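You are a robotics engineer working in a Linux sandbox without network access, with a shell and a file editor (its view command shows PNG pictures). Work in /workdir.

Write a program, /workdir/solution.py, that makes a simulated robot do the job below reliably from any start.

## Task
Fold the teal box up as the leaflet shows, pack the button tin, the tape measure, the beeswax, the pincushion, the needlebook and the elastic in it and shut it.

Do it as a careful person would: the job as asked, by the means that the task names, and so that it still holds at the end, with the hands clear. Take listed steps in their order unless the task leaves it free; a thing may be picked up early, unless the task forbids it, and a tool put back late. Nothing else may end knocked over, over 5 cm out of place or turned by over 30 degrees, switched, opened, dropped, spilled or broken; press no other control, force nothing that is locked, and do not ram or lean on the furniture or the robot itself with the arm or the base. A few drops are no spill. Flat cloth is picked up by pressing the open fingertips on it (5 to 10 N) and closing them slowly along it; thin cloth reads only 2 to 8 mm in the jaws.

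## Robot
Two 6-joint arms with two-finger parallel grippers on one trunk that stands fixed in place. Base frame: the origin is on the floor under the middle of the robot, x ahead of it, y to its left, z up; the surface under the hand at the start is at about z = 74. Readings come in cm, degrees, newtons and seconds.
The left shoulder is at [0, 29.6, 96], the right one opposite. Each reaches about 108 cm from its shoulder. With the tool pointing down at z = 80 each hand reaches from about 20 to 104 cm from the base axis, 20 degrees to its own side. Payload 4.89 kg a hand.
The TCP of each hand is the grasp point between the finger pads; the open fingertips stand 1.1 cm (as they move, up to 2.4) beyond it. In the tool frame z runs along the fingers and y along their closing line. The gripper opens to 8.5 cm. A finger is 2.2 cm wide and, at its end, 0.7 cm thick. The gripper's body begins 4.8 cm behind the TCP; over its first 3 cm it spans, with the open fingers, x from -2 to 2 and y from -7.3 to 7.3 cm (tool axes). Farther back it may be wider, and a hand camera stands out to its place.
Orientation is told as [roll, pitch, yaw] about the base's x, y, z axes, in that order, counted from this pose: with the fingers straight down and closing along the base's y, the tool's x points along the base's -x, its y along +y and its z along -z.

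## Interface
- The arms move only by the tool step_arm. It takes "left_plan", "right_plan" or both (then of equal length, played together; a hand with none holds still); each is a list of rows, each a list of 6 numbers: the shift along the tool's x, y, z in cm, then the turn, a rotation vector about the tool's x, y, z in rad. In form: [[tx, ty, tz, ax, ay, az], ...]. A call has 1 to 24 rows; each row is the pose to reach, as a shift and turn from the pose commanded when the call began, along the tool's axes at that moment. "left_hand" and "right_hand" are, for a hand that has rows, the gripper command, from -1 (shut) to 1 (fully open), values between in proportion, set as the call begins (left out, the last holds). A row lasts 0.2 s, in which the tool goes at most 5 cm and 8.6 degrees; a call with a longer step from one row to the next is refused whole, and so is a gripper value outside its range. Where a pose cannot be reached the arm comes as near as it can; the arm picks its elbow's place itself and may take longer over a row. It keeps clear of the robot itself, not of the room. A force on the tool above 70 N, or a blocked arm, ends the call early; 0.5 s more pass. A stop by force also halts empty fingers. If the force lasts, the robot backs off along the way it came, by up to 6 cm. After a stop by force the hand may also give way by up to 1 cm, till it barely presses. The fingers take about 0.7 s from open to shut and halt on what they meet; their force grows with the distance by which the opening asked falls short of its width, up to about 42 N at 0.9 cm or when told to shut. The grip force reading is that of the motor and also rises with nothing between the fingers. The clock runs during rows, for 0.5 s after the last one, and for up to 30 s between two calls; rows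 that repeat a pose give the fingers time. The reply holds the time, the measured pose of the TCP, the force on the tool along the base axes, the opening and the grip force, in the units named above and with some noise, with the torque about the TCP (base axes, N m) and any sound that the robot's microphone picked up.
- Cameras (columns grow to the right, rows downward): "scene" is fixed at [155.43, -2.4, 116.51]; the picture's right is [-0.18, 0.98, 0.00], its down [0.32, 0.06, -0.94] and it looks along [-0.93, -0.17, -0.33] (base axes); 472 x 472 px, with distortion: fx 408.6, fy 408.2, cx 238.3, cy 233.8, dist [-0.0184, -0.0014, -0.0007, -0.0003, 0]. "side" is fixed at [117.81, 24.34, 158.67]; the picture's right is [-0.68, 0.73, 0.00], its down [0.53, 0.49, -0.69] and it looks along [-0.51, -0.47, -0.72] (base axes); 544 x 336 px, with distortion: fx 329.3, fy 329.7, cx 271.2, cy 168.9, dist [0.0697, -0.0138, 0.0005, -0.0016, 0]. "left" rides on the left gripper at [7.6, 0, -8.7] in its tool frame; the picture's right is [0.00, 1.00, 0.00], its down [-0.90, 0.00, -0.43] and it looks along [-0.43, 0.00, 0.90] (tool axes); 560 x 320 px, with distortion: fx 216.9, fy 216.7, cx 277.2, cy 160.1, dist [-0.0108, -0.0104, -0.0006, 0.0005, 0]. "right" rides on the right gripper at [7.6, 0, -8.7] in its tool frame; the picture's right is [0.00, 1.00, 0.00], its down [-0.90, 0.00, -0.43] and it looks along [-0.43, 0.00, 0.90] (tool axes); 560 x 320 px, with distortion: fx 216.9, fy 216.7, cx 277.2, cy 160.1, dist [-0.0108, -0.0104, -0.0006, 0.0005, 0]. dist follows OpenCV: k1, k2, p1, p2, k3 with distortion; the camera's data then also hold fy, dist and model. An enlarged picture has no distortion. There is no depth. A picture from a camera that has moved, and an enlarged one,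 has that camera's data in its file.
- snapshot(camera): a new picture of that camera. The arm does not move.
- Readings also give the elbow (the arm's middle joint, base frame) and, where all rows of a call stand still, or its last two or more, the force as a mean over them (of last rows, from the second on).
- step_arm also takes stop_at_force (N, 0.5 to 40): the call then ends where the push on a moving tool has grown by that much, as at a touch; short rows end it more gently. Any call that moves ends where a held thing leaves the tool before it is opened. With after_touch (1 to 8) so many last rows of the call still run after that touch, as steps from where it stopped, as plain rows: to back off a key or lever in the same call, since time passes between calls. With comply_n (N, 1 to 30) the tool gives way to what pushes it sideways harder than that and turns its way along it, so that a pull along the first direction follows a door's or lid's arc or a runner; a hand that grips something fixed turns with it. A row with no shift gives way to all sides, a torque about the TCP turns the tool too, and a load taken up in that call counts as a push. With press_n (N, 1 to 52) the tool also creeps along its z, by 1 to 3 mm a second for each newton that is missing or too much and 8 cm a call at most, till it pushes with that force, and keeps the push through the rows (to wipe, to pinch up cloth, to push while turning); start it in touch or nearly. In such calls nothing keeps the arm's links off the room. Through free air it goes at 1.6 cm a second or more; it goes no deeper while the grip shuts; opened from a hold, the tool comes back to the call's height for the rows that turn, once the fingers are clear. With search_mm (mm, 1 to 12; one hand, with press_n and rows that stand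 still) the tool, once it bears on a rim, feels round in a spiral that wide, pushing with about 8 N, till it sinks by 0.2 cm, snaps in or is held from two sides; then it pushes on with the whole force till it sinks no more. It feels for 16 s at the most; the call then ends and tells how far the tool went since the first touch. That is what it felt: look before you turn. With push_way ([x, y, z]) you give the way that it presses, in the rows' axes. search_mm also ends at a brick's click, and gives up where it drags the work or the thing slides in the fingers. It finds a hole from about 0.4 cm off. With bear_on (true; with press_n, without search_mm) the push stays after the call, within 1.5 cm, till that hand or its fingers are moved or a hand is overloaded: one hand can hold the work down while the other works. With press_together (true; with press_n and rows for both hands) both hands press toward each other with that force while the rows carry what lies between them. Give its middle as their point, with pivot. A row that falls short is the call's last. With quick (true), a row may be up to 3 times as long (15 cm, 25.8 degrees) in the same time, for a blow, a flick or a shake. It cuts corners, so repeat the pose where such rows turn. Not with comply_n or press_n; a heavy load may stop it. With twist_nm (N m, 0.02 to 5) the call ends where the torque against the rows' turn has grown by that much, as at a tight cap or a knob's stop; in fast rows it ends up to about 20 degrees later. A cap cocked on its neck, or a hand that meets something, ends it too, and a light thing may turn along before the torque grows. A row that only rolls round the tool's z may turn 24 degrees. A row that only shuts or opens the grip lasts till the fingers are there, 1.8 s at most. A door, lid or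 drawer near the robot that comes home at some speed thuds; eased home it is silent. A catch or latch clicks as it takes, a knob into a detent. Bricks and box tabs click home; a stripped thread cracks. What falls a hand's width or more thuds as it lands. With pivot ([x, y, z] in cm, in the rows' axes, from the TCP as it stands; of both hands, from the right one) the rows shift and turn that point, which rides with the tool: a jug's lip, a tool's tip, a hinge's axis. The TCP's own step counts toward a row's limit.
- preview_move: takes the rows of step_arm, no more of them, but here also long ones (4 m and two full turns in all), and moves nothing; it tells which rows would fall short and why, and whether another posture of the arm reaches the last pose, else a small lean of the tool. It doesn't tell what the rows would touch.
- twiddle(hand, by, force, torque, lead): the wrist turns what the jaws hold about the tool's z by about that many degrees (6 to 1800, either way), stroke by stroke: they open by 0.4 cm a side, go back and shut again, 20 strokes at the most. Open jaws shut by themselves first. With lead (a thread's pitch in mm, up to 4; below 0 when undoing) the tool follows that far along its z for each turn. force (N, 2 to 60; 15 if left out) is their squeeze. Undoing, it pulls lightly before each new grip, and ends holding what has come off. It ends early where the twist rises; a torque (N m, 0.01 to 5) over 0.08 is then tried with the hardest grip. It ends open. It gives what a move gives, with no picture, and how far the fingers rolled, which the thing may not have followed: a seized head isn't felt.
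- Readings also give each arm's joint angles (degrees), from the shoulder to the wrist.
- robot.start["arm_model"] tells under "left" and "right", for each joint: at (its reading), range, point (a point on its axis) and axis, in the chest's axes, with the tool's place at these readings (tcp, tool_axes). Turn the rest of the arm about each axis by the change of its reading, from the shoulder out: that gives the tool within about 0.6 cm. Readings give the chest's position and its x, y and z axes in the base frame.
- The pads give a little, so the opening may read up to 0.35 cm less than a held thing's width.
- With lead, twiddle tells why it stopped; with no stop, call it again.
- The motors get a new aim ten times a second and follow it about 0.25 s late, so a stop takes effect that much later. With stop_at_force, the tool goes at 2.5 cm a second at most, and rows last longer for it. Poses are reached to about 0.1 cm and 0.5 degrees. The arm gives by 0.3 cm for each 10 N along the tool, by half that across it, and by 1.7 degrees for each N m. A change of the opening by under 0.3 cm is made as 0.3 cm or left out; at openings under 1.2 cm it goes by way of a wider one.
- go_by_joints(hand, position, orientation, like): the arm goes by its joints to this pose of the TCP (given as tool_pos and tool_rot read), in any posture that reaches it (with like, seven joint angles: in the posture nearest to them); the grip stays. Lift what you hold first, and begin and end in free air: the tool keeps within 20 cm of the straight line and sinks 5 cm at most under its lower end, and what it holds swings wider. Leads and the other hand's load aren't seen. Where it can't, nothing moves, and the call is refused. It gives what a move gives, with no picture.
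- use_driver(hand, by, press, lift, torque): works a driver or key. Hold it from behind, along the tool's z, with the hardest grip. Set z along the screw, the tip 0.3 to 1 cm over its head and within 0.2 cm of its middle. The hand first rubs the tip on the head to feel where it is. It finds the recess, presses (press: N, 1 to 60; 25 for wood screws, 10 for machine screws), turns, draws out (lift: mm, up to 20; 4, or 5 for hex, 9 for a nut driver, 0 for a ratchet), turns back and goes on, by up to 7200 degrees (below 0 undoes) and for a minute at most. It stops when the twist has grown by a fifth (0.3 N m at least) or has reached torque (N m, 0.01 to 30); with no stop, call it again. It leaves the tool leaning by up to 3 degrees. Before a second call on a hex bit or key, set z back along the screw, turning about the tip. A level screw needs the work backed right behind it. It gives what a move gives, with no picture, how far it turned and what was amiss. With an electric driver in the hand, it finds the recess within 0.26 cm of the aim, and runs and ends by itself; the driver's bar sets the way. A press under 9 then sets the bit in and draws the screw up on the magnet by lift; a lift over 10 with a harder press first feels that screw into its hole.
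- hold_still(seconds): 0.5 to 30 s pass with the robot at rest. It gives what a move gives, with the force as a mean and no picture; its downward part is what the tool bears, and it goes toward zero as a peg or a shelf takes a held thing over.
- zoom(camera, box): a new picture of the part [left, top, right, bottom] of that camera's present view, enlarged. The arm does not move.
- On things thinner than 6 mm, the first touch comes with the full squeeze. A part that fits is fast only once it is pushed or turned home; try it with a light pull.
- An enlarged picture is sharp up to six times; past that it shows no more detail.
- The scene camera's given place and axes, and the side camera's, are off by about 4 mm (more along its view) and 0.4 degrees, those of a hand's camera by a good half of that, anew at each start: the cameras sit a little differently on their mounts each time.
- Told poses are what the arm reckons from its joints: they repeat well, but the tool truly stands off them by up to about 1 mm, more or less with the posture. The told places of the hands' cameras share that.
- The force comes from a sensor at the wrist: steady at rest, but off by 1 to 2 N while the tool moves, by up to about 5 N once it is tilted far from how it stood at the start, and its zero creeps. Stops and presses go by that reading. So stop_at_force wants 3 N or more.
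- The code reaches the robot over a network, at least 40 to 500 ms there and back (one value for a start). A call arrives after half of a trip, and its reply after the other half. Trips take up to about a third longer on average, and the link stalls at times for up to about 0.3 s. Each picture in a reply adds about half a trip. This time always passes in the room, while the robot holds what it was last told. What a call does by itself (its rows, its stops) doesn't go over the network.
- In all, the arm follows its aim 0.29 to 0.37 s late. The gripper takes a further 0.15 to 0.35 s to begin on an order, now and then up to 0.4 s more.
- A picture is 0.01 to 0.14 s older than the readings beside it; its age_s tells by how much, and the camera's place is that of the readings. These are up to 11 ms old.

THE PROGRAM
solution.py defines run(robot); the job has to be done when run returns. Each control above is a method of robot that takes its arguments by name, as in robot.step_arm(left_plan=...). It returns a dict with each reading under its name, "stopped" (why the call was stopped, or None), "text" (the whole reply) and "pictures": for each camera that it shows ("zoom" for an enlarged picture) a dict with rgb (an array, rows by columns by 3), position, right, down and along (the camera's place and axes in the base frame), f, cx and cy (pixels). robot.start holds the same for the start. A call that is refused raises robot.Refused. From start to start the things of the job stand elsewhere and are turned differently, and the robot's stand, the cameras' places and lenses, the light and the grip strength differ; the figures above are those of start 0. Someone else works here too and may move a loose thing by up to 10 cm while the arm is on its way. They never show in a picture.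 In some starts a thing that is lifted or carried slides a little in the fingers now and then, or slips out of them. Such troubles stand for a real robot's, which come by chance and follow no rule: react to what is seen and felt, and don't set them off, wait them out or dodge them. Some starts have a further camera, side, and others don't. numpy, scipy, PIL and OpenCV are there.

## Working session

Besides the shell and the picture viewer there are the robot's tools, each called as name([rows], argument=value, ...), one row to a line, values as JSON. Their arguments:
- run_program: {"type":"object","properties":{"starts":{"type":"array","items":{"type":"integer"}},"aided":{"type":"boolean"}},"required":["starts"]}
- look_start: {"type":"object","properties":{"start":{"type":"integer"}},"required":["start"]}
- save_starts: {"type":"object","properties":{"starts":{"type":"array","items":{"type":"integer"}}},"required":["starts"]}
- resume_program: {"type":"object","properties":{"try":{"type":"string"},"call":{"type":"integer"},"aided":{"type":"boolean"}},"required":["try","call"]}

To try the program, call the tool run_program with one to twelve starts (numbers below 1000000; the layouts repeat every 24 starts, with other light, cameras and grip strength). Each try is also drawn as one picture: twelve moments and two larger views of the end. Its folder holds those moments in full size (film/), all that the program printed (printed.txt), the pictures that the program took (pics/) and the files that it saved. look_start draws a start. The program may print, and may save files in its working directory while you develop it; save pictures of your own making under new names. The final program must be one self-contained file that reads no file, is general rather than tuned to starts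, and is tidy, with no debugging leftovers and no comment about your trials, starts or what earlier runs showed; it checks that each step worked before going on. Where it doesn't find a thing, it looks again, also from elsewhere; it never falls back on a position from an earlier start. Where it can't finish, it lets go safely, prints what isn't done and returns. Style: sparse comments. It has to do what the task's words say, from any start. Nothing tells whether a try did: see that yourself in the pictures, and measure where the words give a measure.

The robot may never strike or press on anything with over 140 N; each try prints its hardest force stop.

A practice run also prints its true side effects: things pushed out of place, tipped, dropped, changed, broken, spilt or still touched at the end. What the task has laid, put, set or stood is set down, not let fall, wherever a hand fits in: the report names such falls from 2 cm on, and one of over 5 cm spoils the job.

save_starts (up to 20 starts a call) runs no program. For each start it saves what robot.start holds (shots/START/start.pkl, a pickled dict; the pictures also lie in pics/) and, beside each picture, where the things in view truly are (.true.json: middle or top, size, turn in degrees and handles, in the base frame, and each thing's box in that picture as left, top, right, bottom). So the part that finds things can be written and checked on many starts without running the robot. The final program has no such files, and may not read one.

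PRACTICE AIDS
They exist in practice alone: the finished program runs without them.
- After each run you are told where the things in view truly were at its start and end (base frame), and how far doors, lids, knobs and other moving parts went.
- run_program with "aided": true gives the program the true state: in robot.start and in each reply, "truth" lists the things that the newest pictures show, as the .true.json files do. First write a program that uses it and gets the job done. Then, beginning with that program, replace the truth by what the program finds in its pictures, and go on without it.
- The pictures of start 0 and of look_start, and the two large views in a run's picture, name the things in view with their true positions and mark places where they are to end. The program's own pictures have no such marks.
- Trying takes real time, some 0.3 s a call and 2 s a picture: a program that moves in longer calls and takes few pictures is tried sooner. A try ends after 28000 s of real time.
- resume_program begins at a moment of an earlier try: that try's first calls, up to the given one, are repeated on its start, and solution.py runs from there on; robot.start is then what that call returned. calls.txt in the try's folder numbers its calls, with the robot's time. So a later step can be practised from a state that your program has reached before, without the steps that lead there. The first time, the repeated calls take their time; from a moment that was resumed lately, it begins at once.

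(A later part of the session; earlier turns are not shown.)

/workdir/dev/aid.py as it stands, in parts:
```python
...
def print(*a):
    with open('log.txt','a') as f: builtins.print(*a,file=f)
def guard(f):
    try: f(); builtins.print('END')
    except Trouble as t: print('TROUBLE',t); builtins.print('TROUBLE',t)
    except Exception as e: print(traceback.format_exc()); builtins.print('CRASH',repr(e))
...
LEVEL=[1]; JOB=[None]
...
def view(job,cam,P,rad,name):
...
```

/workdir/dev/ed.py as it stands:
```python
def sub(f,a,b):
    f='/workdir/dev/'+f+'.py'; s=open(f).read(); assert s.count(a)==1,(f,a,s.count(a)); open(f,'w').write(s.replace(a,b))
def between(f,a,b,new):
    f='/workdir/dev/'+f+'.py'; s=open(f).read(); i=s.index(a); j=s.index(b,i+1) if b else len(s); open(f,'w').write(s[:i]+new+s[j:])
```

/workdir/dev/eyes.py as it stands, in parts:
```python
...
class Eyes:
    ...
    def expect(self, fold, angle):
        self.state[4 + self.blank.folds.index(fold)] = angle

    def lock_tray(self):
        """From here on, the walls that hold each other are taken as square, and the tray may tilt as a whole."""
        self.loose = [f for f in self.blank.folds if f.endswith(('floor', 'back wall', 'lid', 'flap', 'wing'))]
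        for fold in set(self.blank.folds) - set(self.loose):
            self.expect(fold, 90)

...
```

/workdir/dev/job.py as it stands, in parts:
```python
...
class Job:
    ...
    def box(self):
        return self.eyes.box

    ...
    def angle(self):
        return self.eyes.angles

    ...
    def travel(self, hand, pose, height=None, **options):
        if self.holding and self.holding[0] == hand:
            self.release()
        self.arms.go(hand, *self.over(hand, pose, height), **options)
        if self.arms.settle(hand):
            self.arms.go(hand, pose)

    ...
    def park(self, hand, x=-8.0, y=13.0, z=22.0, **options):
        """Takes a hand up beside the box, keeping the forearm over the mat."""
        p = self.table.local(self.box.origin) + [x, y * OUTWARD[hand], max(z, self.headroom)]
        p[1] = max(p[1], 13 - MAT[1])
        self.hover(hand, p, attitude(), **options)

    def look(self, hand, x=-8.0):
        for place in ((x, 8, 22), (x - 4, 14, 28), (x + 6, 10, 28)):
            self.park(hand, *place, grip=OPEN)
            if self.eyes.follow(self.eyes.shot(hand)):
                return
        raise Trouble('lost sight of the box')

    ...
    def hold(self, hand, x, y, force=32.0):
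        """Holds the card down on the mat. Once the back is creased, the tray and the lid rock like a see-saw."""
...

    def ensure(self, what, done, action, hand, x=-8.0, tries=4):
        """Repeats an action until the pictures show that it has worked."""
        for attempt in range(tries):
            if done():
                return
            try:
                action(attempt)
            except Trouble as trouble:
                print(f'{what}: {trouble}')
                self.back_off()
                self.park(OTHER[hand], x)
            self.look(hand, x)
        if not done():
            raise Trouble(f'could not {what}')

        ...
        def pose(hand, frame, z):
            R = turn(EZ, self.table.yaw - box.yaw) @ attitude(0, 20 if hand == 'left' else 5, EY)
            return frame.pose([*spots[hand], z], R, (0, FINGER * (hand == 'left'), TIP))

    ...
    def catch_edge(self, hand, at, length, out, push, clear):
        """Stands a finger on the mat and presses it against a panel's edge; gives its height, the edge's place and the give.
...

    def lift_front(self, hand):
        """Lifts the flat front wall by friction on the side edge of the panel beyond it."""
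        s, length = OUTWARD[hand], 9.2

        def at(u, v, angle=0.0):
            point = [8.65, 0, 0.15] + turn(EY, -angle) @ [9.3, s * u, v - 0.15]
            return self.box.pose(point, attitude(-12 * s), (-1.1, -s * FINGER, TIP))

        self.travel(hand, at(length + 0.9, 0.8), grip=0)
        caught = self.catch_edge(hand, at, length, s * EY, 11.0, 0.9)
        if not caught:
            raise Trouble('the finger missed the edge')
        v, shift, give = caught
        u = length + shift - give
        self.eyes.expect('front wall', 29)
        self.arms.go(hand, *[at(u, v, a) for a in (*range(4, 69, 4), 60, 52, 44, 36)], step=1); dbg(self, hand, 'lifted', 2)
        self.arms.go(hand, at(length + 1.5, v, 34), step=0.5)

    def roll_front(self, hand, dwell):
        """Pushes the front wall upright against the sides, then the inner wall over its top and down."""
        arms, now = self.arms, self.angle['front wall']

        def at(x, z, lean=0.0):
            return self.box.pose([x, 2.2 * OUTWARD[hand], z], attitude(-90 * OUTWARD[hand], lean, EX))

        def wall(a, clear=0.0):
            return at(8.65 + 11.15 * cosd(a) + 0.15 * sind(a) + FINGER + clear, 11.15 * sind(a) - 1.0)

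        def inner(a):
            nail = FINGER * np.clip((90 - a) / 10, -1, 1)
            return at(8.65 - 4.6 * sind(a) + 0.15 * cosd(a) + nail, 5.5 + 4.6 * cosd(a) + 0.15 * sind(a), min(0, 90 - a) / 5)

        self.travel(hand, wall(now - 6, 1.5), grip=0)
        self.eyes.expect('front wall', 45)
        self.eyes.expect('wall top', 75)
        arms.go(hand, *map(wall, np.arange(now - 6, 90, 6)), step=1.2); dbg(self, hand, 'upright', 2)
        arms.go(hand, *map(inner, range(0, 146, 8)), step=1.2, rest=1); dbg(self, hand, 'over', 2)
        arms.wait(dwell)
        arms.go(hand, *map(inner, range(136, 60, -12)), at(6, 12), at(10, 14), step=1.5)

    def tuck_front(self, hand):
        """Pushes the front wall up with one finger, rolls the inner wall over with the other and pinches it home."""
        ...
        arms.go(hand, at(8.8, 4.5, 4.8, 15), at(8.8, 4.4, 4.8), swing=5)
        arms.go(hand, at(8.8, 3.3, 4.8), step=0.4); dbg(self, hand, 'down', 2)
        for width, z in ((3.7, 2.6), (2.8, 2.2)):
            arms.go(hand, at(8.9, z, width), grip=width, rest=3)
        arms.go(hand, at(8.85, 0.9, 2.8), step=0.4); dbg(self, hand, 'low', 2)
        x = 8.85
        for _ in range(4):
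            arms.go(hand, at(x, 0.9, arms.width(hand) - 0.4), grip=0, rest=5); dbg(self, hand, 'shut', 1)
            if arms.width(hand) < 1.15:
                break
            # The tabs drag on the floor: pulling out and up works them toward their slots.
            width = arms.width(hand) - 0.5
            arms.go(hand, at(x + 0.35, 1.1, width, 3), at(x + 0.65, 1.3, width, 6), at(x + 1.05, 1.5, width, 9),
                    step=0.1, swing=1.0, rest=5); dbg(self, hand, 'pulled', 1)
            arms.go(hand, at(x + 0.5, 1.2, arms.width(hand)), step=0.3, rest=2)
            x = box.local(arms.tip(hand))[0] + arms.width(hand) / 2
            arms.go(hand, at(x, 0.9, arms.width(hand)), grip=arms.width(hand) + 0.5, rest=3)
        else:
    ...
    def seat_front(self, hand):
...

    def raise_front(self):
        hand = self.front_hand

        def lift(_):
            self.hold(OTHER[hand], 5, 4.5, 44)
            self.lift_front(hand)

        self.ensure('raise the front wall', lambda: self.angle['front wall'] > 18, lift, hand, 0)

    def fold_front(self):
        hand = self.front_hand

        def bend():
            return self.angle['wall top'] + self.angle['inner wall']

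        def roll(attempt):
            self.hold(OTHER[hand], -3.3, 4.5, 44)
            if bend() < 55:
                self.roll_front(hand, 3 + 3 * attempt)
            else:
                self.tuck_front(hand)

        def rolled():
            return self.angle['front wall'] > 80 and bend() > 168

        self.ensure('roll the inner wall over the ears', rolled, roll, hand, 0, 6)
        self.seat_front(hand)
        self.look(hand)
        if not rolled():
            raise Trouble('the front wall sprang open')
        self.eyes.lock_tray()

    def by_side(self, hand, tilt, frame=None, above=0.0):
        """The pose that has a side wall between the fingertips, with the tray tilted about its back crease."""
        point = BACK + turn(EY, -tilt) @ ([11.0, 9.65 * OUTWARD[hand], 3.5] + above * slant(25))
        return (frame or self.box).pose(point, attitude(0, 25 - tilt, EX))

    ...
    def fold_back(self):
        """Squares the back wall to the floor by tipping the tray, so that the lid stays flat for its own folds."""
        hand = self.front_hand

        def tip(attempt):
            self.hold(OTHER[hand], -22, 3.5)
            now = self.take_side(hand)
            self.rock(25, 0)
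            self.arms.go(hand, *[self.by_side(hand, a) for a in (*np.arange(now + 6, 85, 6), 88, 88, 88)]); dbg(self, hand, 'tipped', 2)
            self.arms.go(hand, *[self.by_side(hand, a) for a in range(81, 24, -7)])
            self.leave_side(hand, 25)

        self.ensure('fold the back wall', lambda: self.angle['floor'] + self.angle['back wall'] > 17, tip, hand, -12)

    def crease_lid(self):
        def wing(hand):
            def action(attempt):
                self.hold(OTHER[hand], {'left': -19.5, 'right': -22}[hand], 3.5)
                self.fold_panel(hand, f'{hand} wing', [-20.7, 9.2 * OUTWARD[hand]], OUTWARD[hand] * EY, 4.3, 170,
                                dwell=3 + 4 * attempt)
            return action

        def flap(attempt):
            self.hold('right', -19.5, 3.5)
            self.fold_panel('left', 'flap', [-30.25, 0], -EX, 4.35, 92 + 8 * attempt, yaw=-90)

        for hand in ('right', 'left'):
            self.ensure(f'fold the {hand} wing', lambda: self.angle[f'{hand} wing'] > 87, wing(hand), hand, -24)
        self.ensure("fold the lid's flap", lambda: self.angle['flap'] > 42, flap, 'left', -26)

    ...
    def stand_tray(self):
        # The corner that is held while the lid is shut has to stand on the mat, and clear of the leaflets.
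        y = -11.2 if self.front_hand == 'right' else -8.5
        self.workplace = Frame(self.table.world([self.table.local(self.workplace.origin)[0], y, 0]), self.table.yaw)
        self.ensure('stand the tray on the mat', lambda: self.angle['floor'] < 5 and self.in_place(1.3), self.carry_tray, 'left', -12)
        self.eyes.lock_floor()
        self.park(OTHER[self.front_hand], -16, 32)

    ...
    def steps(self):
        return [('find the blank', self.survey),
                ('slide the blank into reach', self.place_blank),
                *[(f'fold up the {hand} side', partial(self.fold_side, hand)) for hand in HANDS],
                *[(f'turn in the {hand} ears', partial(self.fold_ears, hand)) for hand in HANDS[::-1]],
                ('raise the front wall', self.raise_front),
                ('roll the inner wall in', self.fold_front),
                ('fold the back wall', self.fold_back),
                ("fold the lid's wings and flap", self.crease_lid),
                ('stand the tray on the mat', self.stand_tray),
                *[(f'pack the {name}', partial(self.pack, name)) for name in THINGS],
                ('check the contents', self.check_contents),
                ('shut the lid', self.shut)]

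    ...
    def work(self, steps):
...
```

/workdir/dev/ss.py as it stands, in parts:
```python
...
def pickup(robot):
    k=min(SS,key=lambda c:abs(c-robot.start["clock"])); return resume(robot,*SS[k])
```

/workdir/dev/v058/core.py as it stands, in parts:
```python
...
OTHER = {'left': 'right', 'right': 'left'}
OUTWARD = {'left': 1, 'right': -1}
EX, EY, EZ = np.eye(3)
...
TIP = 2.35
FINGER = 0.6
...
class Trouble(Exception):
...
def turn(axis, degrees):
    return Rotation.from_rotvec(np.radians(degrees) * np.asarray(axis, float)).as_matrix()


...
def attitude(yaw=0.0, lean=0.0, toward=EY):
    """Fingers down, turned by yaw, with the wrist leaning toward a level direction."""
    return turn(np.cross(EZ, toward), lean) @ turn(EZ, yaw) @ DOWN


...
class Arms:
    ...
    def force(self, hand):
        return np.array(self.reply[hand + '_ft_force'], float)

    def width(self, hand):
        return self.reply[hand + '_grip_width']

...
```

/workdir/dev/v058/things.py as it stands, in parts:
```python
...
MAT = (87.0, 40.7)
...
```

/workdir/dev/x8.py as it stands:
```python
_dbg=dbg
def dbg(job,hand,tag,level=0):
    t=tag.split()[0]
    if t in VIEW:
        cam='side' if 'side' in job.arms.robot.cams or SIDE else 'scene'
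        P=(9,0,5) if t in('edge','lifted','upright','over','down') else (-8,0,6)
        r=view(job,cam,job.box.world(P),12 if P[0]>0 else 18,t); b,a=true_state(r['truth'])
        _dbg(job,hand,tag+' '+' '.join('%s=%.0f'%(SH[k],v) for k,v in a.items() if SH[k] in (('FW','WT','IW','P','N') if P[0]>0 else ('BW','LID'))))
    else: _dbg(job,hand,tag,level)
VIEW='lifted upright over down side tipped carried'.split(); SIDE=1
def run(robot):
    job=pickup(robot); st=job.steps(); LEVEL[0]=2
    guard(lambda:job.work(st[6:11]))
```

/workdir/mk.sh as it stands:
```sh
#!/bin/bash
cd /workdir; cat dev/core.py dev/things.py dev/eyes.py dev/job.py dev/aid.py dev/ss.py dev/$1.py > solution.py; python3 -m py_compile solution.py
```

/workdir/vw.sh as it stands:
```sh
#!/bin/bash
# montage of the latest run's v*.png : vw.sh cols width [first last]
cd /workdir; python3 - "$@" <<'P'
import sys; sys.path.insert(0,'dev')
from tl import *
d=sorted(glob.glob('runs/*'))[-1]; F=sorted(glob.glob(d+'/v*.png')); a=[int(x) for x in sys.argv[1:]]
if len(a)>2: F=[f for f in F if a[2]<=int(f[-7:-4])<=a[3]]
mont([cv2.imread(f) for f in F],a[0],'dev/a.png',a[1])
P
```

resume_program(try="059_start14", call=102, aided=true)

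```text
start 14: the program ran to its end; ended at 881 s after 324 calls; force stops 0; side effects: none; picture: runs/061_start14/film.png
truly, at the start (base frame, cm): teal box middle [64.0, -13.4, 74.3], turned 78.0 degrees; button tin middle [102.0, -31.0, 75.9], turned -180.0 degrees; teal box inside top [63.9, -13.4, 74.4], turned 78.0 degrees; tape measure middle [93.0, -22.0, 75.8], turned -180.0 degrees; beeswax middle [102.0, -13.0, 75.8], turned -180.0 degrees; pincushion middle [93.0, -31.0, 75.9], turned -180.0 degrees; needlebook middle [102.0, -22.0, 75.8], turned -176.0 degrees; elastic middle [93.0, -13.0, 75.8], turned 177.0 degrees; helicopter leaflet middle [48.0, -48.9, 87.3], turned 0.0 degrees; lower rotor middle [62.5, -62.3, 74.7], turned 0.0 degrees; teal box right back ear middle [55.5, 0.9, 74.3], turned to 0.0 degrees (shut 90.0, open 0.0); helicopter frame middle [56.5, -68.5, 75.8], turned 0.0 degrees; teal box left side middle [61.5, -25.5, 74.3], turned to 0.0 degrees (shut 90.0, open 0.0); teal box right lid wing middle [44.4, 2.2, 74.3], turned to 0.0 degrees (shut 90.0, open 0.0); teal box right side middle [66.6, -1.4, 74.3], turned to 0.0 degrees (shut 90.0, open 0.0); teal box left back ear middle [50.5, -23.1, 74.3], turned to 0.0 degrees (shut 90.0, open 0.0)
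truly, at the end (base frame, cm): teal box middle [60.0, -7.4, 74.3], turned 90.0 degrees; button tin middle [102.0, -31.0, 75.9], turned -180.0 degrees; teal box inside top [59.9, -7.4, 74.4], turned 90.0 degrees; tape measure middle [93.0, -22.0, 75.8], turned -180.0 degrees; beeswax middle [102.0, -13.0, 75.8], turned -180.0 degrees; pincushion middle [93.0, -31.0, 75.9], turned -180.0 degrees; needlebook middle [102.0, -22.0, 75.8], turned -176.0 degrees; elastic middle [93.0, -13.0, 75.8], turned 177.0 degrees; teal box right back ear middle [51.6, -0.5, 77.1], turned to 88.6 degrees (shut 90.0, open 0.0); teal box right side middle [60.0, 2.5, 76.9], turned to 86.4 degrees (shut 90.0, open 0.0); teal box back wall middle [48.7, -7.4, 74.3], turned to -0.0 degrees (shut 90.0, open 0.0); teal box left back ear middle [51.9, -14.3, 77.1], turned to 92.5 degrees (shut 90.0, open 0.0); teal box right front ear middle [69.4, -0.3, 77.1], turned to 68.8 degrees (shut 90.0, open 0.0); teal box left side middle [60.1, -17.2, 76.9], turned to 86.3 degrees (shut 90.0, open 0.0); teal box left front ear middle [68.4, -14.2, 77.1], turned to 89.5 degrees (shut 90.0, open 0.0); teal box front wall middle [71.4, -7.3, 74.3], turned to 0.0 degrees (shut 90.0, open 0.0)
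truly, parts that move: teal box right back ear turns from 90 (shut) to 0 (open) degrees: 0 at the start, 0 to 88.7 on the way, 88.6 at the end; teal box left side turns from 90 (shut) to 0 (open) degrees: 0 at the start, 0 to 86.4 on the way, 86.3 at the end; teal box right lid wing turns from 90 (shut) to 0 (open) degrees: 0 at the start, 0 to 0.1 on the way, 0 at the end; teal box right side turns from 90 (shut) to 0 (open) degrees: 0 at the start, 0 to 88.3 on the way, 86.4 at the end; teal box left back ear turns from 90 (shut) to 0 (open) degrees: 0 at the start, 0 to 92.7 on the way, 92.5 at the end; teal box left front ear turns from 90 (shut) to 0 (open) degrees: 89.7 at the start, 89.5 to 89.7 on the way, 89.5 at the end; teal box front wall turns from 90 (shut) to 0 (open) degrees: -0 at the start, -0 to 0.1 on the way, 0 at the end; teal box back wall turns from 90 (shut) to 0 (open) degrees: 0 at the start, 0 to 0 on the way, -0 at the end
END
```

```bash
cd /workdir && cat runs/061*/log.txt | cut -c1-170; ./vw.sh 4 470
```

```text
109 l hold [5.  3.4 0.7] F [-7.  1. 43.] w 0.0 H0
113 r edge v 0.02 shift -0.15 [17.  -9.9  0.1] F [ -1. -10.   1.] w 0.0 H43
117 r lifted P=87 N=86 FW=0 WT=1 IW=1 [15.2 -9.5  5.6] F [-1. -1.  0.] w 0.0 H43
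120 t267  0.00 [39.5 -9.1] 0.1 FW=81(0) P=86 PF=78(68) PB=91 N=86 NF=89 NB=94 
125 l hold [-3.3  3.5  0.7] F [-2.  1. 42.] w 0.0 H-0
128 r upright P=86 FW=0 WT=1 [ 9.8 -2.2 10.2] F [ 0. -1.  0.] w 0.0 H42
130 r over P=86 N=86 FW=0 WT=1 [ 5.2 -2.2  2. ] F [-0. -1.  0.] w 0.0 H42
134 t297  0.00 [39.4 -9.2] -0.2 FW=9(0) WT=77 PF=66 
141 r down P=86 N=86 FW=-0 WT=0 [ 6.4 -0.   3. ] F [-0. -0.  0.] w 4.75 H45
144 r low [7.4 0.  0.9] F [-0. -1.  0.] w 2.77 H45
145 r shut [ 7.6 -0.   0.9] F [-0. -0.  0.] w 0.0 H45
146 r pushed [ 8.4 -0.   0.6] F [-0. -1.  0.] w 0.0 H44
150 t328  0.01 [39.4 -9.2] 0.1 FW=30(-0) WT=0 IW=70 
157 r down P=86 N=86 FW=-0 WT=0 [ 6.3 -0.1  3.1] F [ 0. -0.  0.] w 4.85 H45
160 r low [7.4 0.  0.9] F [ 0. -1.  0.] w 2.84 H44
161 r shut [ 7.6 -0.   1. ] F [-0. -1.  0.] w 0.0 H45
162 r pushed [ 8.4 -0.   0.5] F [-0. -1.  0.] w 0.0 H44
166 t360  0.00 [39.4 -9.2] 0.0 FW=31(-0) 
173 r down P=86 N=86 FW=-0 WT=0 [ 6.3 -0.   3.1] F [ 0. -1.  0.] w 4.85 H44
176 r low [ 7.4 -0.   0.9] F [-0. -0.  1.] w 2.84 H44
177 r shut [ 7.6 -0.   0.9] F [-0. -1.  0.] w 0.0 H44
178 r pushed [8.4 0.  0.5] F [-0. -1.  0.] w 0.0 H44
182 t392  0.01 [39.4 -9.1] 0.1 FW=30(-0) 
189 r down P=86 N=86 FW=-0 WT=0 [ 6.3 -0.1  3. ] F [-0. -1.  1.] w 4.79 H44
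192 r low [ 7.4 -0.1  0.8] F [ 0. -1.  0.] w 2.81 H45
193 r shut [ 7.5 -0.   0.9] F [ 0. -1. -0.] w 0.0 H44
194 r pushed [ 8.3 -0.   0.5] F [-0. -1.  0.] w 0.0 H44
198 t425  0.00 [39.4 -9.2] 0.1 FW=30(-0) 
205 r down P=86 N=86 FW=-0 WT=0 [ 6.3 -0.   3. ] F [ 0. -1.  0.] w 4.85 H44
208 r low [ 7.3 -0.1  0.9] F [-0. -1.  0.] w 2.84 H45
209 r shut [ 7.6 -0.1  0.9] F [-0. -1. -0.] w 0.0 H44
210 r pushed [ 8.4 -0.1  0.5] F [-0. -1.  0.] w 0.0 H44
214 t457  0.01 [39.4 -9.2] 0.1 FW=30(-0) 
Trying to roll the inner wall in: could not roll the inner wall over the ears
219 t468  0.00 [39.3 -9.1] -0.0 FW=51 
223 l hold [-3.3  3.4  0.7] F [-6.  2. 44.] w 0.0 H-0
230 r down P=86 N=86 FW=0 WT=0 [6.4 0.1 3. ] F [ 0. -1.  0.] w 4.79 H43
233 r low [7.4 0.  0.9] F [ 0. -1.  0.] w 2.77 H44
234 r shut [7.6 0.  0.9] F [-0. -1.  0.] w 0.0 H43
235 r pushed [8.4 0.  0.5] F [-0. -1.  0.] w 0.0 H43
239 t506  0.00 [39.3 -9.1] 0.3 FW=30(0) 
246 r down P=86 N=86 FW=-0 WT=0 [ 6.4 -0.   3. ] F [-0. -1.  1.] w 4.85 H44
249 r low [7.4 0.1 0.9] F [-0. -0.  1.] w 2.77 H44
250 r shut [7.6 0.  0.9] F [ 0. -1.  0.] w 0.0 H43
251 r pushed [8.4 0.1 0.5] F [-0. -1.  0.] w 0.0 H43
255 t538  0.01 [39.3 -9.1] 0.3 FW=30(-0) 
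262 r down P=86 N=86 FW=-0 WT=0 [6.4 0.1 3. ] F [ 0. -1.  0.] w 4.79 H43
265 r low [7.4 0.1 0.9] F [-0. -1.  0.] w 2.81 H43
266 r shut [7.6 0.1 0.9] F [-0. -1.  0.] w 0.0 H43
267 r pushed [8.4 0.1 0.5] F [-0. -1.  0.] w 0.0 H43
271 t570  0.00 [39.4 -9.2] 0.3 FW=30(-0) 
278 r down P=86 N=86 FW=-0 WT=0 [6.4 0.  3. ] F [-0. -1.  0.] w 4.85 H42
281 r low [7.4 0.1 0.9] F [-1. -1.  0.] w 2.84 H43
282 r shut [7.6 0.  0.9] F [-0. -1.  0.] w 0.0 H43
283 r pushed [8.4 0.  0.6] F [-0. -1. -0.] w 0.0 H43
287 t601  0.01 [39.3 -9.1] 0.3 FW=30(-0) 
294 r down P=86 N=86 FW=-0 WT=0 [6.4 0.  3. ] F [ 0. -1.  0.] w 4.85 H42
297 r low [7.4 0.  0.9] F [-0. -1.  0.] w 2.84 H43
298 r shut [7.6 0.  0.9] F [-0. -1.  0.] w 0.0 H42
299 r pushed [8.4 0.  0.5] F [-1. -1.  0.] w 0.0 H42
303 t633  0.01 [39.4 -9.1] 0.3 FW=30(-0) 
310 r down P=86 N=86 FW=-0 WT=0 [6.4 0.  3. ] F [-0. -1.  0.] w 4.79 H43
313 r low [7.5 0.1 0.9] F [-0. -1.  0.] w 2.77 H43
314 r shut [7.6 0.  0.9] F [-0. -1.  0.] w 0.0 H42
315 r pushed [8.4 0.1 0.5] F [-0. -1.  0.] w 0.0 H42
319 t665  0.00 [39.4 -9.1] 0.3 FW=30(-0) 
Trying to roll the inner wall in: could not roll the inner wall over the ears
324 t676  0.00 [39.2 -9.2] -0.5 FW=51 
328 l hold [-3.4  3.4  0.7] F [-6.  2. 43.] w 0.0 H-0
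335 r down P=86 N=86 FW=0 WT=0 [ 6.5 -0.1  3. ] F [-0. -1.  0.] w 4.85 H43
338 r low [ 7.6 -0.   0.9] F [-0. -1. -0.] w 2.84 H43
339 r shut [ 7.7 -0.1  0.9] F [-0. -1. -0.] w 0.0 H43
340 r pushed [ 8.5 -0.1  0.5] F [-0. -1. -0.] w 0.0 H43
344 t715  0.01 [39.3 -9.2] -0.0 FW=30(0) 
351 r down P=86 N=86 FW=0 WT=0 [ 6.5 -0.   3. ] F [-0. -1.  0.] w 4.79 H42
354 r low [ 7.6 -0.1  0.9] F [-0. -1.  1.] w 2.81 H43
355 r shut [ 7.8 -0.   0.9] F [ 0. -1.  0.] w 0.0 H42
356 r pushed [ 8.5 -0.   0.5] F [-0. -1. -0.] w 0.0 H43
360 t748  0.01 [39.3 -9.1] 0.5 FW=31(-0) 
367 r down P=86 N=86 FW=-0 WT=0 [ 6.5 -0.1  3. ] F [-1. -1.  0.] w 4.79 H43
370 r low [ 7.5 -0.   0.9] F [-0. -1.  0.] w 2.77 H43
371 r shut [ 7.7 -0.1  0.9] F [-0. -1.  0.] w 0.0 H42
372 r pushed [ 8.5 -0.   0.6] F [-1. -1.  0.] w 0.0 H42
376 t780  0.01 [39.3 -9.1] 0.6 FW=30(-0) 
383 r down P=86 N=86 FW=-0 WT=0 [ 6.4 -0.1  3.1] F [-0. -1.  0.] w 4.79 H44
386 r low [ 7.5 -0.1  0.9] F [-0. -1.  0.] w 2.81 H44
387 r shut [ 7.7 -0.1  0.9] F [-1. -1.  0.] w 0.0 H45
388 r pushed [ 8.5 -0.1  0.5] F [-0. -1.  0.] w 0.0 H44
392 t811  0.01 [39.4 -9.1] 0.6 FW=30(-0) 
399 r down P=86 N=86 FW=-0 WT=0 [ 6.4 -0.   3. ] F [-1. -1.  0.] w 4.79 H44
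402 r low [ 7.5 -0.1  0.9] F [-1. -1.  0.] w 2.77 H44
403 r shut [ 7.7 -0.1  0.9] F [-0. -1.  0.] w 0.0 H44
404 r pushed [ 8.5 -0.1  0.5] F [-1. -1.  0.] w 0.0 H44
408 t843  0.01 [39.4 -9.1] 0.6 FW=30(-0) 
415 r down P=86 N=86 FW=-0 WT=0 [ 6.5 -0.   3. ] F [-1. -1.  0.] w 4.85 H44
418 r low [ 7.5 -0.1  0.9] F [-1. -1.  0.] w 2.84 H45
419 r shut [ 7.7 -0.   0.9] F [-1. -1.  0.] w 0.0 H44
420 r pushed [ 8.5 -0.1  0.5] F [-0. -1.  0.] w 0.0 H44
424 t875  0.01 [39.4 -9.1] 0.6 FW=30(-0) 
Trying to roll the inner wall in: could not roll the inner wall over the ears
Not done: roll the inner wall in; fold the back wall; fold the lid's wings and flap; stand the tray on the mat
```

View /workdir/dev/a.png

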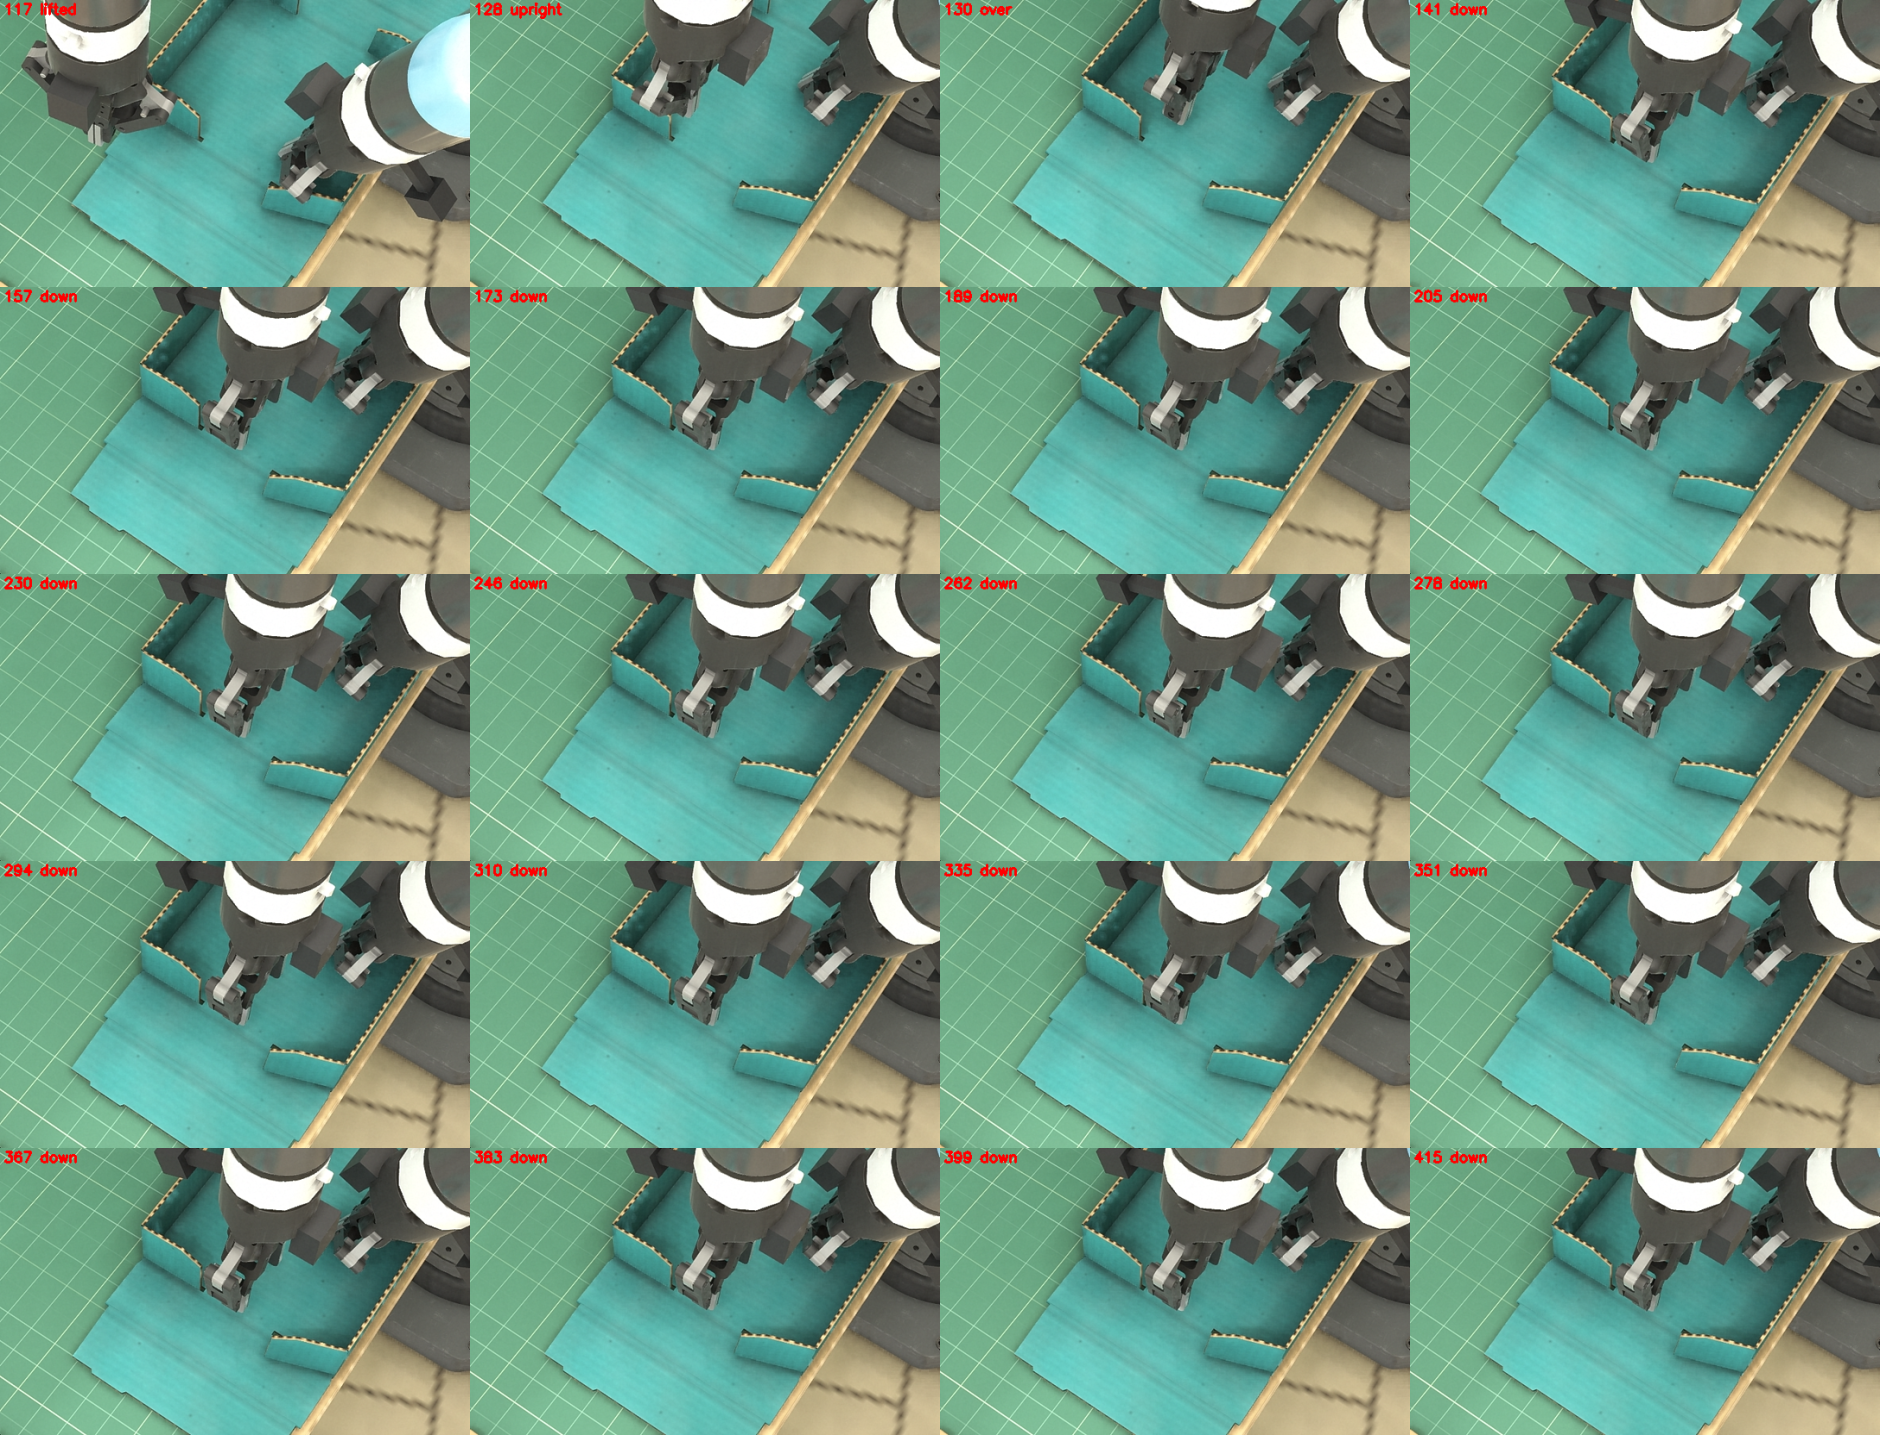

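```bash
cd /workdir
cat > dev/x9.py <<'E'
def trial(job,hand,r,push,yaw,out,fwd,rate,top=16):
    self=job; arms=job.arms; s=OUTWARD[hand]; length=9.35-0.0485*(r+8.65-14.65)
    R=turn(EY,fwd)@attitude(-s*yaw,out,s*EY)
    C=np.array([(x,y,TIP) for x in(-1.1,1.1) for y in(-FINGER,FINGER)]); W=C@R.T; c=C[np.argmin(s*W[:,1]-0.01*W[:,0])]; low=(R@c)[2]-W[:,2].min()
    def at(u,v,angle=0.0):
        return self.box.pose([8.65,0,0.15]+turn(EY,-angle)@[r,s*u,v+low-0.15],R,c)
    self.travel(hand,at(length+1.0,0.8),grip=0)
    z=arms.force(hand); k=self.catch_edge(hand,at,length,s*EY,push,1.0)
    if not k: print('no edge'); return
    v,shift,give=k; u=length+shift-give; f0=(arms.force(hand)-z)@job.box.axes
    arms.go(hand,*[at(u,v,a) for a in np.arange(rate,top+.1,rate)],step=1); f=(arms.force(hand)-z)@job.box.axes
    print('%s r%.1f yaw%d out%d fwd%d rate%d v%.2f shift%.2f Fy0 %.1f -> Fy %.1f Fz %.1f'%(hand[0],r,yaw,out,fwd,rate,v,shift,f0[1],f[1],f[2]),'HELD' if abs(f[1])>4 else 'slip')
    arms.go(hand,at(length+1.5,v,top),step=0.5)
def run(robot):
    job=pickup(robot); LEVEL[0]=0
    def go():
        for hand,T in (('left',[(12,0,0,4),(12,0,0,1),(12,-6,6,4),(102,0,0,4)]),('right',[(12,0,0,4),(12,0,0,1),(30,0,0,1),(30,0,0,4),(12,-6,6,4),(12,-6,6,1),(102,0,0,4),(102,0,0,1),(12,5,0,4),(12,-12,15,4)])):
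            job.hold(OTHER[hand],2.5,4.5,44)
            for i,t in enumerate(T):
                trial(job,hand,9.3,11,*t)
                if i%4==3: job.look(hand,0)
    guard(go)
E
./mk.sh x9
```

```text
(no output)
```

resume_program(try="059_start14", call=102, aided=true)

```text
start 14: the program ran to its end; ended at 428 s after 103 calls; force stops 0; side effects: kit box is still touched; picture: runs/062_start14/film.png
truly, at the start (base frame, cm): teal box middle [64.0, -13.4, 74.3], turned 78.0 degrees; button tin middle [102.0, -31.0, 75.9], turned -180.0 degrees; teal box inside top [63.9, -13.4, 74.4], turned 78.0 degrees; tape measure middle [93.0, -22.0, 75.8], turned -180.0 degrees; beeswax middle [102.0, -13.0, 75.8], turned -180.0 degrees; pincushion middle [93.0, -31.0, 75.9], turned -180.0 degrees; needlebook middle [102.0, -22.0, 75.8], turned -176.0 degrees; elastic middle [93.0, -13.0, 75.8], turned 177.0 degrees; helicopter leaflet middle [48.0, -48.9, 87.3], turned 0.0 degrees; lower rotor middle [62.5, -62.3, 74.7], turned 0.0 degrees; teal box right back ear middle [55.5, 0.9, 74.3], turned to 0.0 degrees (shut 90.0, open 0.0); helicopter frame middle [56.5, -68.5, 75.8], turned 0.0 degrees; teal box left side middle [61.5, -25.5, 74.3], turned to 0.0 degrees (shut 90.0, open 0.0); teal box right lid wing middle [44.4, 2.2, 74.3], turned to 0.0 degrees (shut 90.0, open 0.0); teal box right side middle [66.6, -1.4, 74.3], turned to 0.0 degrees (shut 90.0, open 0.0); teal box left back ear middle [50.5, -23.1, 74.3], turned to 0.0 degrees (shut 90.0, open 0.0)
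truly, at the end (base frame, cm): teal box middle [60.4, -7.5, 74.3], turned 91.0 degrees; button tin middle [102.0, -31.0, 75.9], turned -180.0 degrees; teal box inside top [60.2, -7.5, 74.4], turned 91.0 degrees; tape measure middle [93.0, -22.0, 75.8], turned -180.0 degrees; beeswax middle [102.0, -13.0, 75.8], turned -180.0 degrees; pincushion middle [93.0, -31.0, 75.9], turned -180.0 degrees; needlebook middle [102.0, -22.0, 75.8], turned -176.0 degrees; elastic middle [93.0, -13.0, 75.8], turned 177.0 degrees; teal box right front ear middle [68.7, -0.5, 77.1], turned to 87.8 degrees (shut 90.0, open 0.0); teal box right side middle [60.2, 2.3, 76.9], turned to 86.7 degrees (shut 90.0, open 0.0); teal box front wall middle [71.7, -7.3, 74.3], turned to 0.3 degrees (shut 90.0, open 0.0); teal box left front ear middle [68.9, -14.2, 77.1], turned to 89.6 degrees (shut 90.0, open 0.0); teal box right back ear middle [51.9, -0.8, 77.1], turned to 88.7 degrees (shut 90.0, open 0.0); teal box inner wall middle [77.6, -7.2, 74.4], turned to 0.8 degrees (shut 90.0, open 0.0); teal box wall top middle [74.7, -7.2, 74.3], turned to 0.6 degrees (shut 90.0, open 0.0); teal box left side middle [60.6, -17.3, 76.9], turned to 86.3 degrees (shut 90.0, open 0.0)
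truly, parts that move: teal box right back ear turns from 90 (shut) to 0 (open) degrees: 0 at the start, 0 to 88.7 on the way, 88.7 at the end; teal box left side turns from 90 (shut) to 0 (open) degrees: 0 at the start, 0 to 86.4 on the way, 86.3 at the end; teal box right lid wing turns from 90 (shut) to 0 (open) degrees: 0 at the start, 0 to 0 on the way, 0 at the end; teal box right side turns from 90 (shut) to 0 (open) degrees: 0 at the start, 0 to 86.7 on the way, 86.7 at the end; teal box left back ear turns from 90 (shut) to 0 (open) degrees: 0 at the start, 0 to 92.7 on the way, 92.6 at the end; teal box left front ear turns from 90 (shut) to 0 (open) degrees: 89.7 at the start, 89.6 to 89.7 on the way, 89.6 at the end; teal box front wall turns from 90 (shut) to 0 (open) degrees: -0 at the start, -0 to 13.2 on the way, 0.3 at the end; teal box back wall turns from 90 (shut) to 0 (open) degrees: 0 at the start, 0 to 0 on the way, -0 at the end
END
```

```bash
cd /workdir && cat runs/062*/log.txt | cut -c1-200
```

```text
l r9.3 yaw12 out0 fwd0 rate4 v-0.21 shift0.30 Fy0 17.9 -> Fy 0.5 Fz -0.8 slip
l r9.3 yaw12 out0 fwd0 rate1 v-0.01 shift-0.39 Fy0 9.7 -> Fy 8.0 Fz -1.7 HELD
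l r9.3 yaw12 out-6 fwd6 rate4 v-0.20 shift0.33 Fy0 17.5 -> Fy -0.1 Fz -0.9 slip
l r9.3 yaw102 out0 fwd0 rate4 v-0.01 shift0.32 Fy0 15.7 -> Fy -0.3 Fz -0.4 slip
132 t291  0.01 [39.7 -9. ] -0.8 P=88 PF=87 PB=87 N=86 NF=91 NB=91 
r r9.3 yaw12 out0 fwd0 rate4 v-0.12 shift-0.01 Fy0 -12.2 -> Fy -7.8 Fz -1.8 HELD
r r9.3 yaw12 out0 fwd0 rate1 v-0.02 shift-0.17 Fy0 -9.6 -> Fy -8.9 Fz -2.8 HELD
r r9.3 yaw30 out0 fwd0 rate1 v0.04 shift-0.29 Fy0 -11.2 -> Fy -7.8 Fz -1.7 HELD
r r9.3 yaw30 out0 fwd0 rate4 v0.06 shift-0.30 Fy0 -9.5 -> Fy -8.8 Fz -2.6 HELD
166 t353  0.00 [39.6 -9.3] 0.0  
r r9.3 yaw12 out-6 fwd6 rate4 v0.02 shift-0.38 Fy0 -9.8 -> Fy -9.0 Fz -2.7 HELD
r r9.3 yaw12 out-6 fwd6 rate1 v-0.01 shift-0.38 Fy0 -10.9 -> Fy -8.4 Fz -2.4 HELD
r r9.3 yaw102 out0 fwd0 rate4 v0.01 shift-0.34 Fy0 -10.1 -> Fy -8.6 Fz -2.6 HELD
r r9.3 yaw102 out0 fwd0 rate1 v0.02 shift-0.41 Fy0 -11.1 -> Fy -8.2 Fz -2.6 HELD
192 t405  0.00 [39.6 -9.3] 0.8  
r r9.3 yaw12 out5 fwd0 rate4 v-0.01 shift-0.48 Fy0 -9.6 -> Fy -9.8 Fz -2.5 HELD
r r9.3 yaw12 out-12 fwd15 rate4 v0.01 shift-0.36 Fy0 -10.0 -> Fy -7.9 Fz -2.6 HELD
```

```bash
cd /workdir
cat > /tmp/e4.py <<'E'
import sys; sys.path.insert(0,'dev')
from ed import *
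between('job',"    def lift_front","    def roll_front",'''    def lift_front(self, hand):
        """Lifts the flat front wall by friction, with a finger's far corner on the side edge of the panel beyond it."""
        arms, s, length = self.arms, OUTWARD[hand], 9.15

        def at(u, v, angle=0.0):
            point = [8.65, 0, 0.15] + turn(EY, -angle) @ [10.0, s * u, v - 0.15]
            return self.box.pose(point, attitude(-25 * s), (-1.1, -s * FINGER, TIP))

        self.travel(hand, at(length + 0.9, 0.8), grip=0)
        zero = arms.force(hand)
        caught = self.catch_edge(hand, at, length, s * EY, 10.0, 0.9)
        if not caught:
            raise Trouble('the finger missed the edge')
        v, shift, give = caught
        u = length + shift - give
        arms.go(hand, *[at(u - 0.005 * a, v, a) for a in np.arange(1.5, 36, 1.5)]); dbg(self, hand, 'lifted', 2)
        held = (arms.force(hand) - zero) @ self.box.axes @ EY * s > 3
        if held:
            self.eyes.expect('front wall', 29)
            arms.go(hand, *[at(u - 0.17, v, a) for a in (*range(38, 69, 3), 60, 52, 44, 36)]); dbg(self, hand, 'lifted', 2)
        arms.go(hand, at(length + 1.5, v, 34), step=0.5)

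''')
between('job',"    def raise_front","    def by_side",'''    def fold_front(self):
        hand = self.front_hand

        def bend():
            return self.angle['wall top'] + self.angle['inner wall']

        def roll(attempt):
            flat = self.angle['front wall'] < 18
            self.hold(OTHER[hand], 3 if flat else -3.3, 4.5, 44)
            if flat:
                self.lift_front(hand)
            elif bend() < 55:
                self.roll_front(hand, 3 * attempt)
            else:
                self.tuck_front(hand)

        def rolled():
            return self.angle['front wall'] > 80 and bend() > 168

        self.ensure('roll the front wall over the ears', rolled, roll, hand, (0, 17), 9)
        self.seat_front(hand)
        self.look(hand)
        if not rolled():
            raise Trouble('the front wall sprang open')
        self.eyes.lock_tray()

''')
sub('job','''                ('raise the front wall', self.raise_front),
                ('roll the inner wall in', self.fold_front),
''','''                ('raise the front wall and roll it in', self.fold_front),
''')
sub('job','''    def look(self, hand, x=-8.0):
        for place in ((x, 8, 22),''','''    def look(self, hand, x=-8.0, y=8.0):
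        for place in ((x, y, 22),''')
sub('job',"def ensure(self, what, done, action, hand, x=-8.0, tries=4):","def ensure(self, what, done, action, hand, view=(-8, 8), tries=4):")
sub('job','''                self.park(OTHER[hand], x)
            self.look(hand, x)''','''                self.park(OTHER[hand], view[0])
            self.look(hand, *view)''')
sub('job',"17, tip, hand, -12)","17, tip, hand, (-12, 8))")
sub('job',"wing(hand), hand, -24)","wing(hand), hand, (-24, 8))")
sub('job',"flap, 'left', -26)","flap, 'left', (-26, 8))")
sub('job',"self.carry_tray, 'left', -12)","self.carry_tray, 'left', (-12, 8))")
sub('job','''            if arms.width(hand) < 1.15:
                break''','''            if arms.width(hand) < 0.4:
                raise Trouble('the wall is not between the fingers')
            if arms.width(hand) < 1.15:
                break''')
E
python3 /tmp/e4.py
python3 - <<'E'
s=open('/workdir/dev/x8.py').read().replace("guard(lambda:job.work(st[6:11]))","job.recover=lambda:1/0\n    guard(lambda:job.work(st[6:10]))")
open('/workdir/dev/x8.py','w').write(s)
E
./mk.sh x8
```

```text
(no output)
```

resume_program(try="059_start14", call=102, aided=true)

```text
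start 14: the program ran to its end; ended at 412 s after 84 calls; force stops 0; side effects: kit box is still touched; picture: runs/063_start14/film.png
truly, at the start (base frame, cm): teal box middle [64.0, -13.4, 74.3], turned 78.0 degrees; button tin middle [102.0, -31.0, 75.9], turned -180.0 degrees; teal box inside top [63.9, -13.4, 74.4], turned 78.0 degrees; tape measure middle [93.0, -22.0, 75.8], turned -180.0 degrees; beeswax middle [102.0, -13.0, 75.8], turned -180.0 degrees; pincushion middle [93.0, -31.0, 75.9], turned -180.0 degrees; needlebook middle [102.0, -22.0, 75.8], turned -176.0 degrees; elastic middle [93.0, -13.0, 75.8], turned 177.0 degrees; helicopter leaflet middle [48.0, -48.9, 87.3], turned 0.0 degrees; lower rotor middle [62.5, -62.3, 74.7], turned 0.0 degrees; teal box right back ear middle [55.5, 0.9, 74.3], turned to 0.0 degrees (shut 90.0, open 0.0); helicopter frame middle [56.5, -68.5, 75.8], turned 0.0 degrees; teal box left side middle [61.5, -25.5, 74.3], turned to 0.0 degrees (shut 90.0, open 0.0); teal box right lid wing middle [44.4, 2.2, 74.3], turned to 0.0 degrees (shut 90.0, open 0.0); teal box right side middle [66.6, -1.4, 74.3], turned to 0.0 degrees (shut 90.0, open 0.0); teal box left back ear middle [50.5, -23.1, 74.3], turned to 0.0 degrees (shut 90.0, open 0.0)
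truly, at the end (base frame, cm): teal box middle [60.9, -7.6, 74.3], turned 95.0 degrees; button tin middle [102.0, -31.0, 75.9], turned -180.0 degrees; teal box inside top [60.7, -7.6, 74.4], turned 95.0 degrees; tape measure middle [93.0, -22.0, 75.8], turned -180.0 degrees; beeswax middle [102.0, -13.0, 75.8], turned -180.0 degrees; pincushion middle [93.0, -31.0, 75.9], turned -180.0 degrees; needlebook middle [102.0, -22.0, 75.8], turned -176.0 degrees; elastic middle [93.0, -13.0, 75.8], turned 177.0 degrees; teal box right front ear middle [68.6, 0.1, 77.1], turned to 87.8 degrees (shut 90.0, open 0.0); teal box right side middle [60.0, 2.2, 76.9], turned to 86.7 degrees (shut 90.0, open 0.0); teal box front wall middle [72.1, -6.5, 74.4], turned to 3.3 degrees (shut 90.0, open 0.0); teal box right back ear middle [51.9, -1.5, 77.1], turned to 88.7 degrees (shut 90.0, open 0.0); teal box wall top middle [75.1, -6.3, 74.6], turned to 1.0 degrees (shut 90.0, open 0.0); teal box left front ear middle [69.8, -13.7, 77.1], turned to 89.6 degrees (shut 90.0, open 0.0); teal box left side middle [61.8, -17.4, 76.9], turned to 86.3 degrees (shut 90.0, open 0.0); teal box inner wall middle [78.0, -6.0, 74.9], turned to 1.2 degrees (shut 90.0, open 0.0)
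truly, parts that move: teal box right back ear turns from 90 (shut) to 0 (open) degrees: 0 at the start, 0 to 88.7 on the way, 88.7 at the end; teal box left side turns from 90 (shut) to 0 (open) degrees: 0 at the start, 0 to 86.4 on the way, 86.3 at the end; teal box right lid wing turns from 90 (shut) to 0 (open) degrees: 0 at the start, 0 to 0.1 on the way, 0.1 at the end; teal box right side turns from 90 (shut) to 0 (open) degrees: 0 at the start, 0 to 86.7 on the way, 86.7 at the end; teal box left back ear turns from 90 (shut) to 0 (open) degrees: 0 at the start, 0 to 92.7 on the way, 92.6 at the end; teal box left front ear turns from 90 (shut) to 0 (open) degrees: 89.7 at the start, 89.6 to 89.7 on the way, 89.6 at the end; teal box front wall turns from 90 (shut) to 0 (open) degrees: -0 at the start, -0 to 4.1 on the way, 3.3 at the end; teal box back wall turns from 90 (shut) to 0 (open) degrees: 0 at the start, 0 to 0 on the way, -0 at the end
CRASH ZeroDivisionError('division by zero')
```

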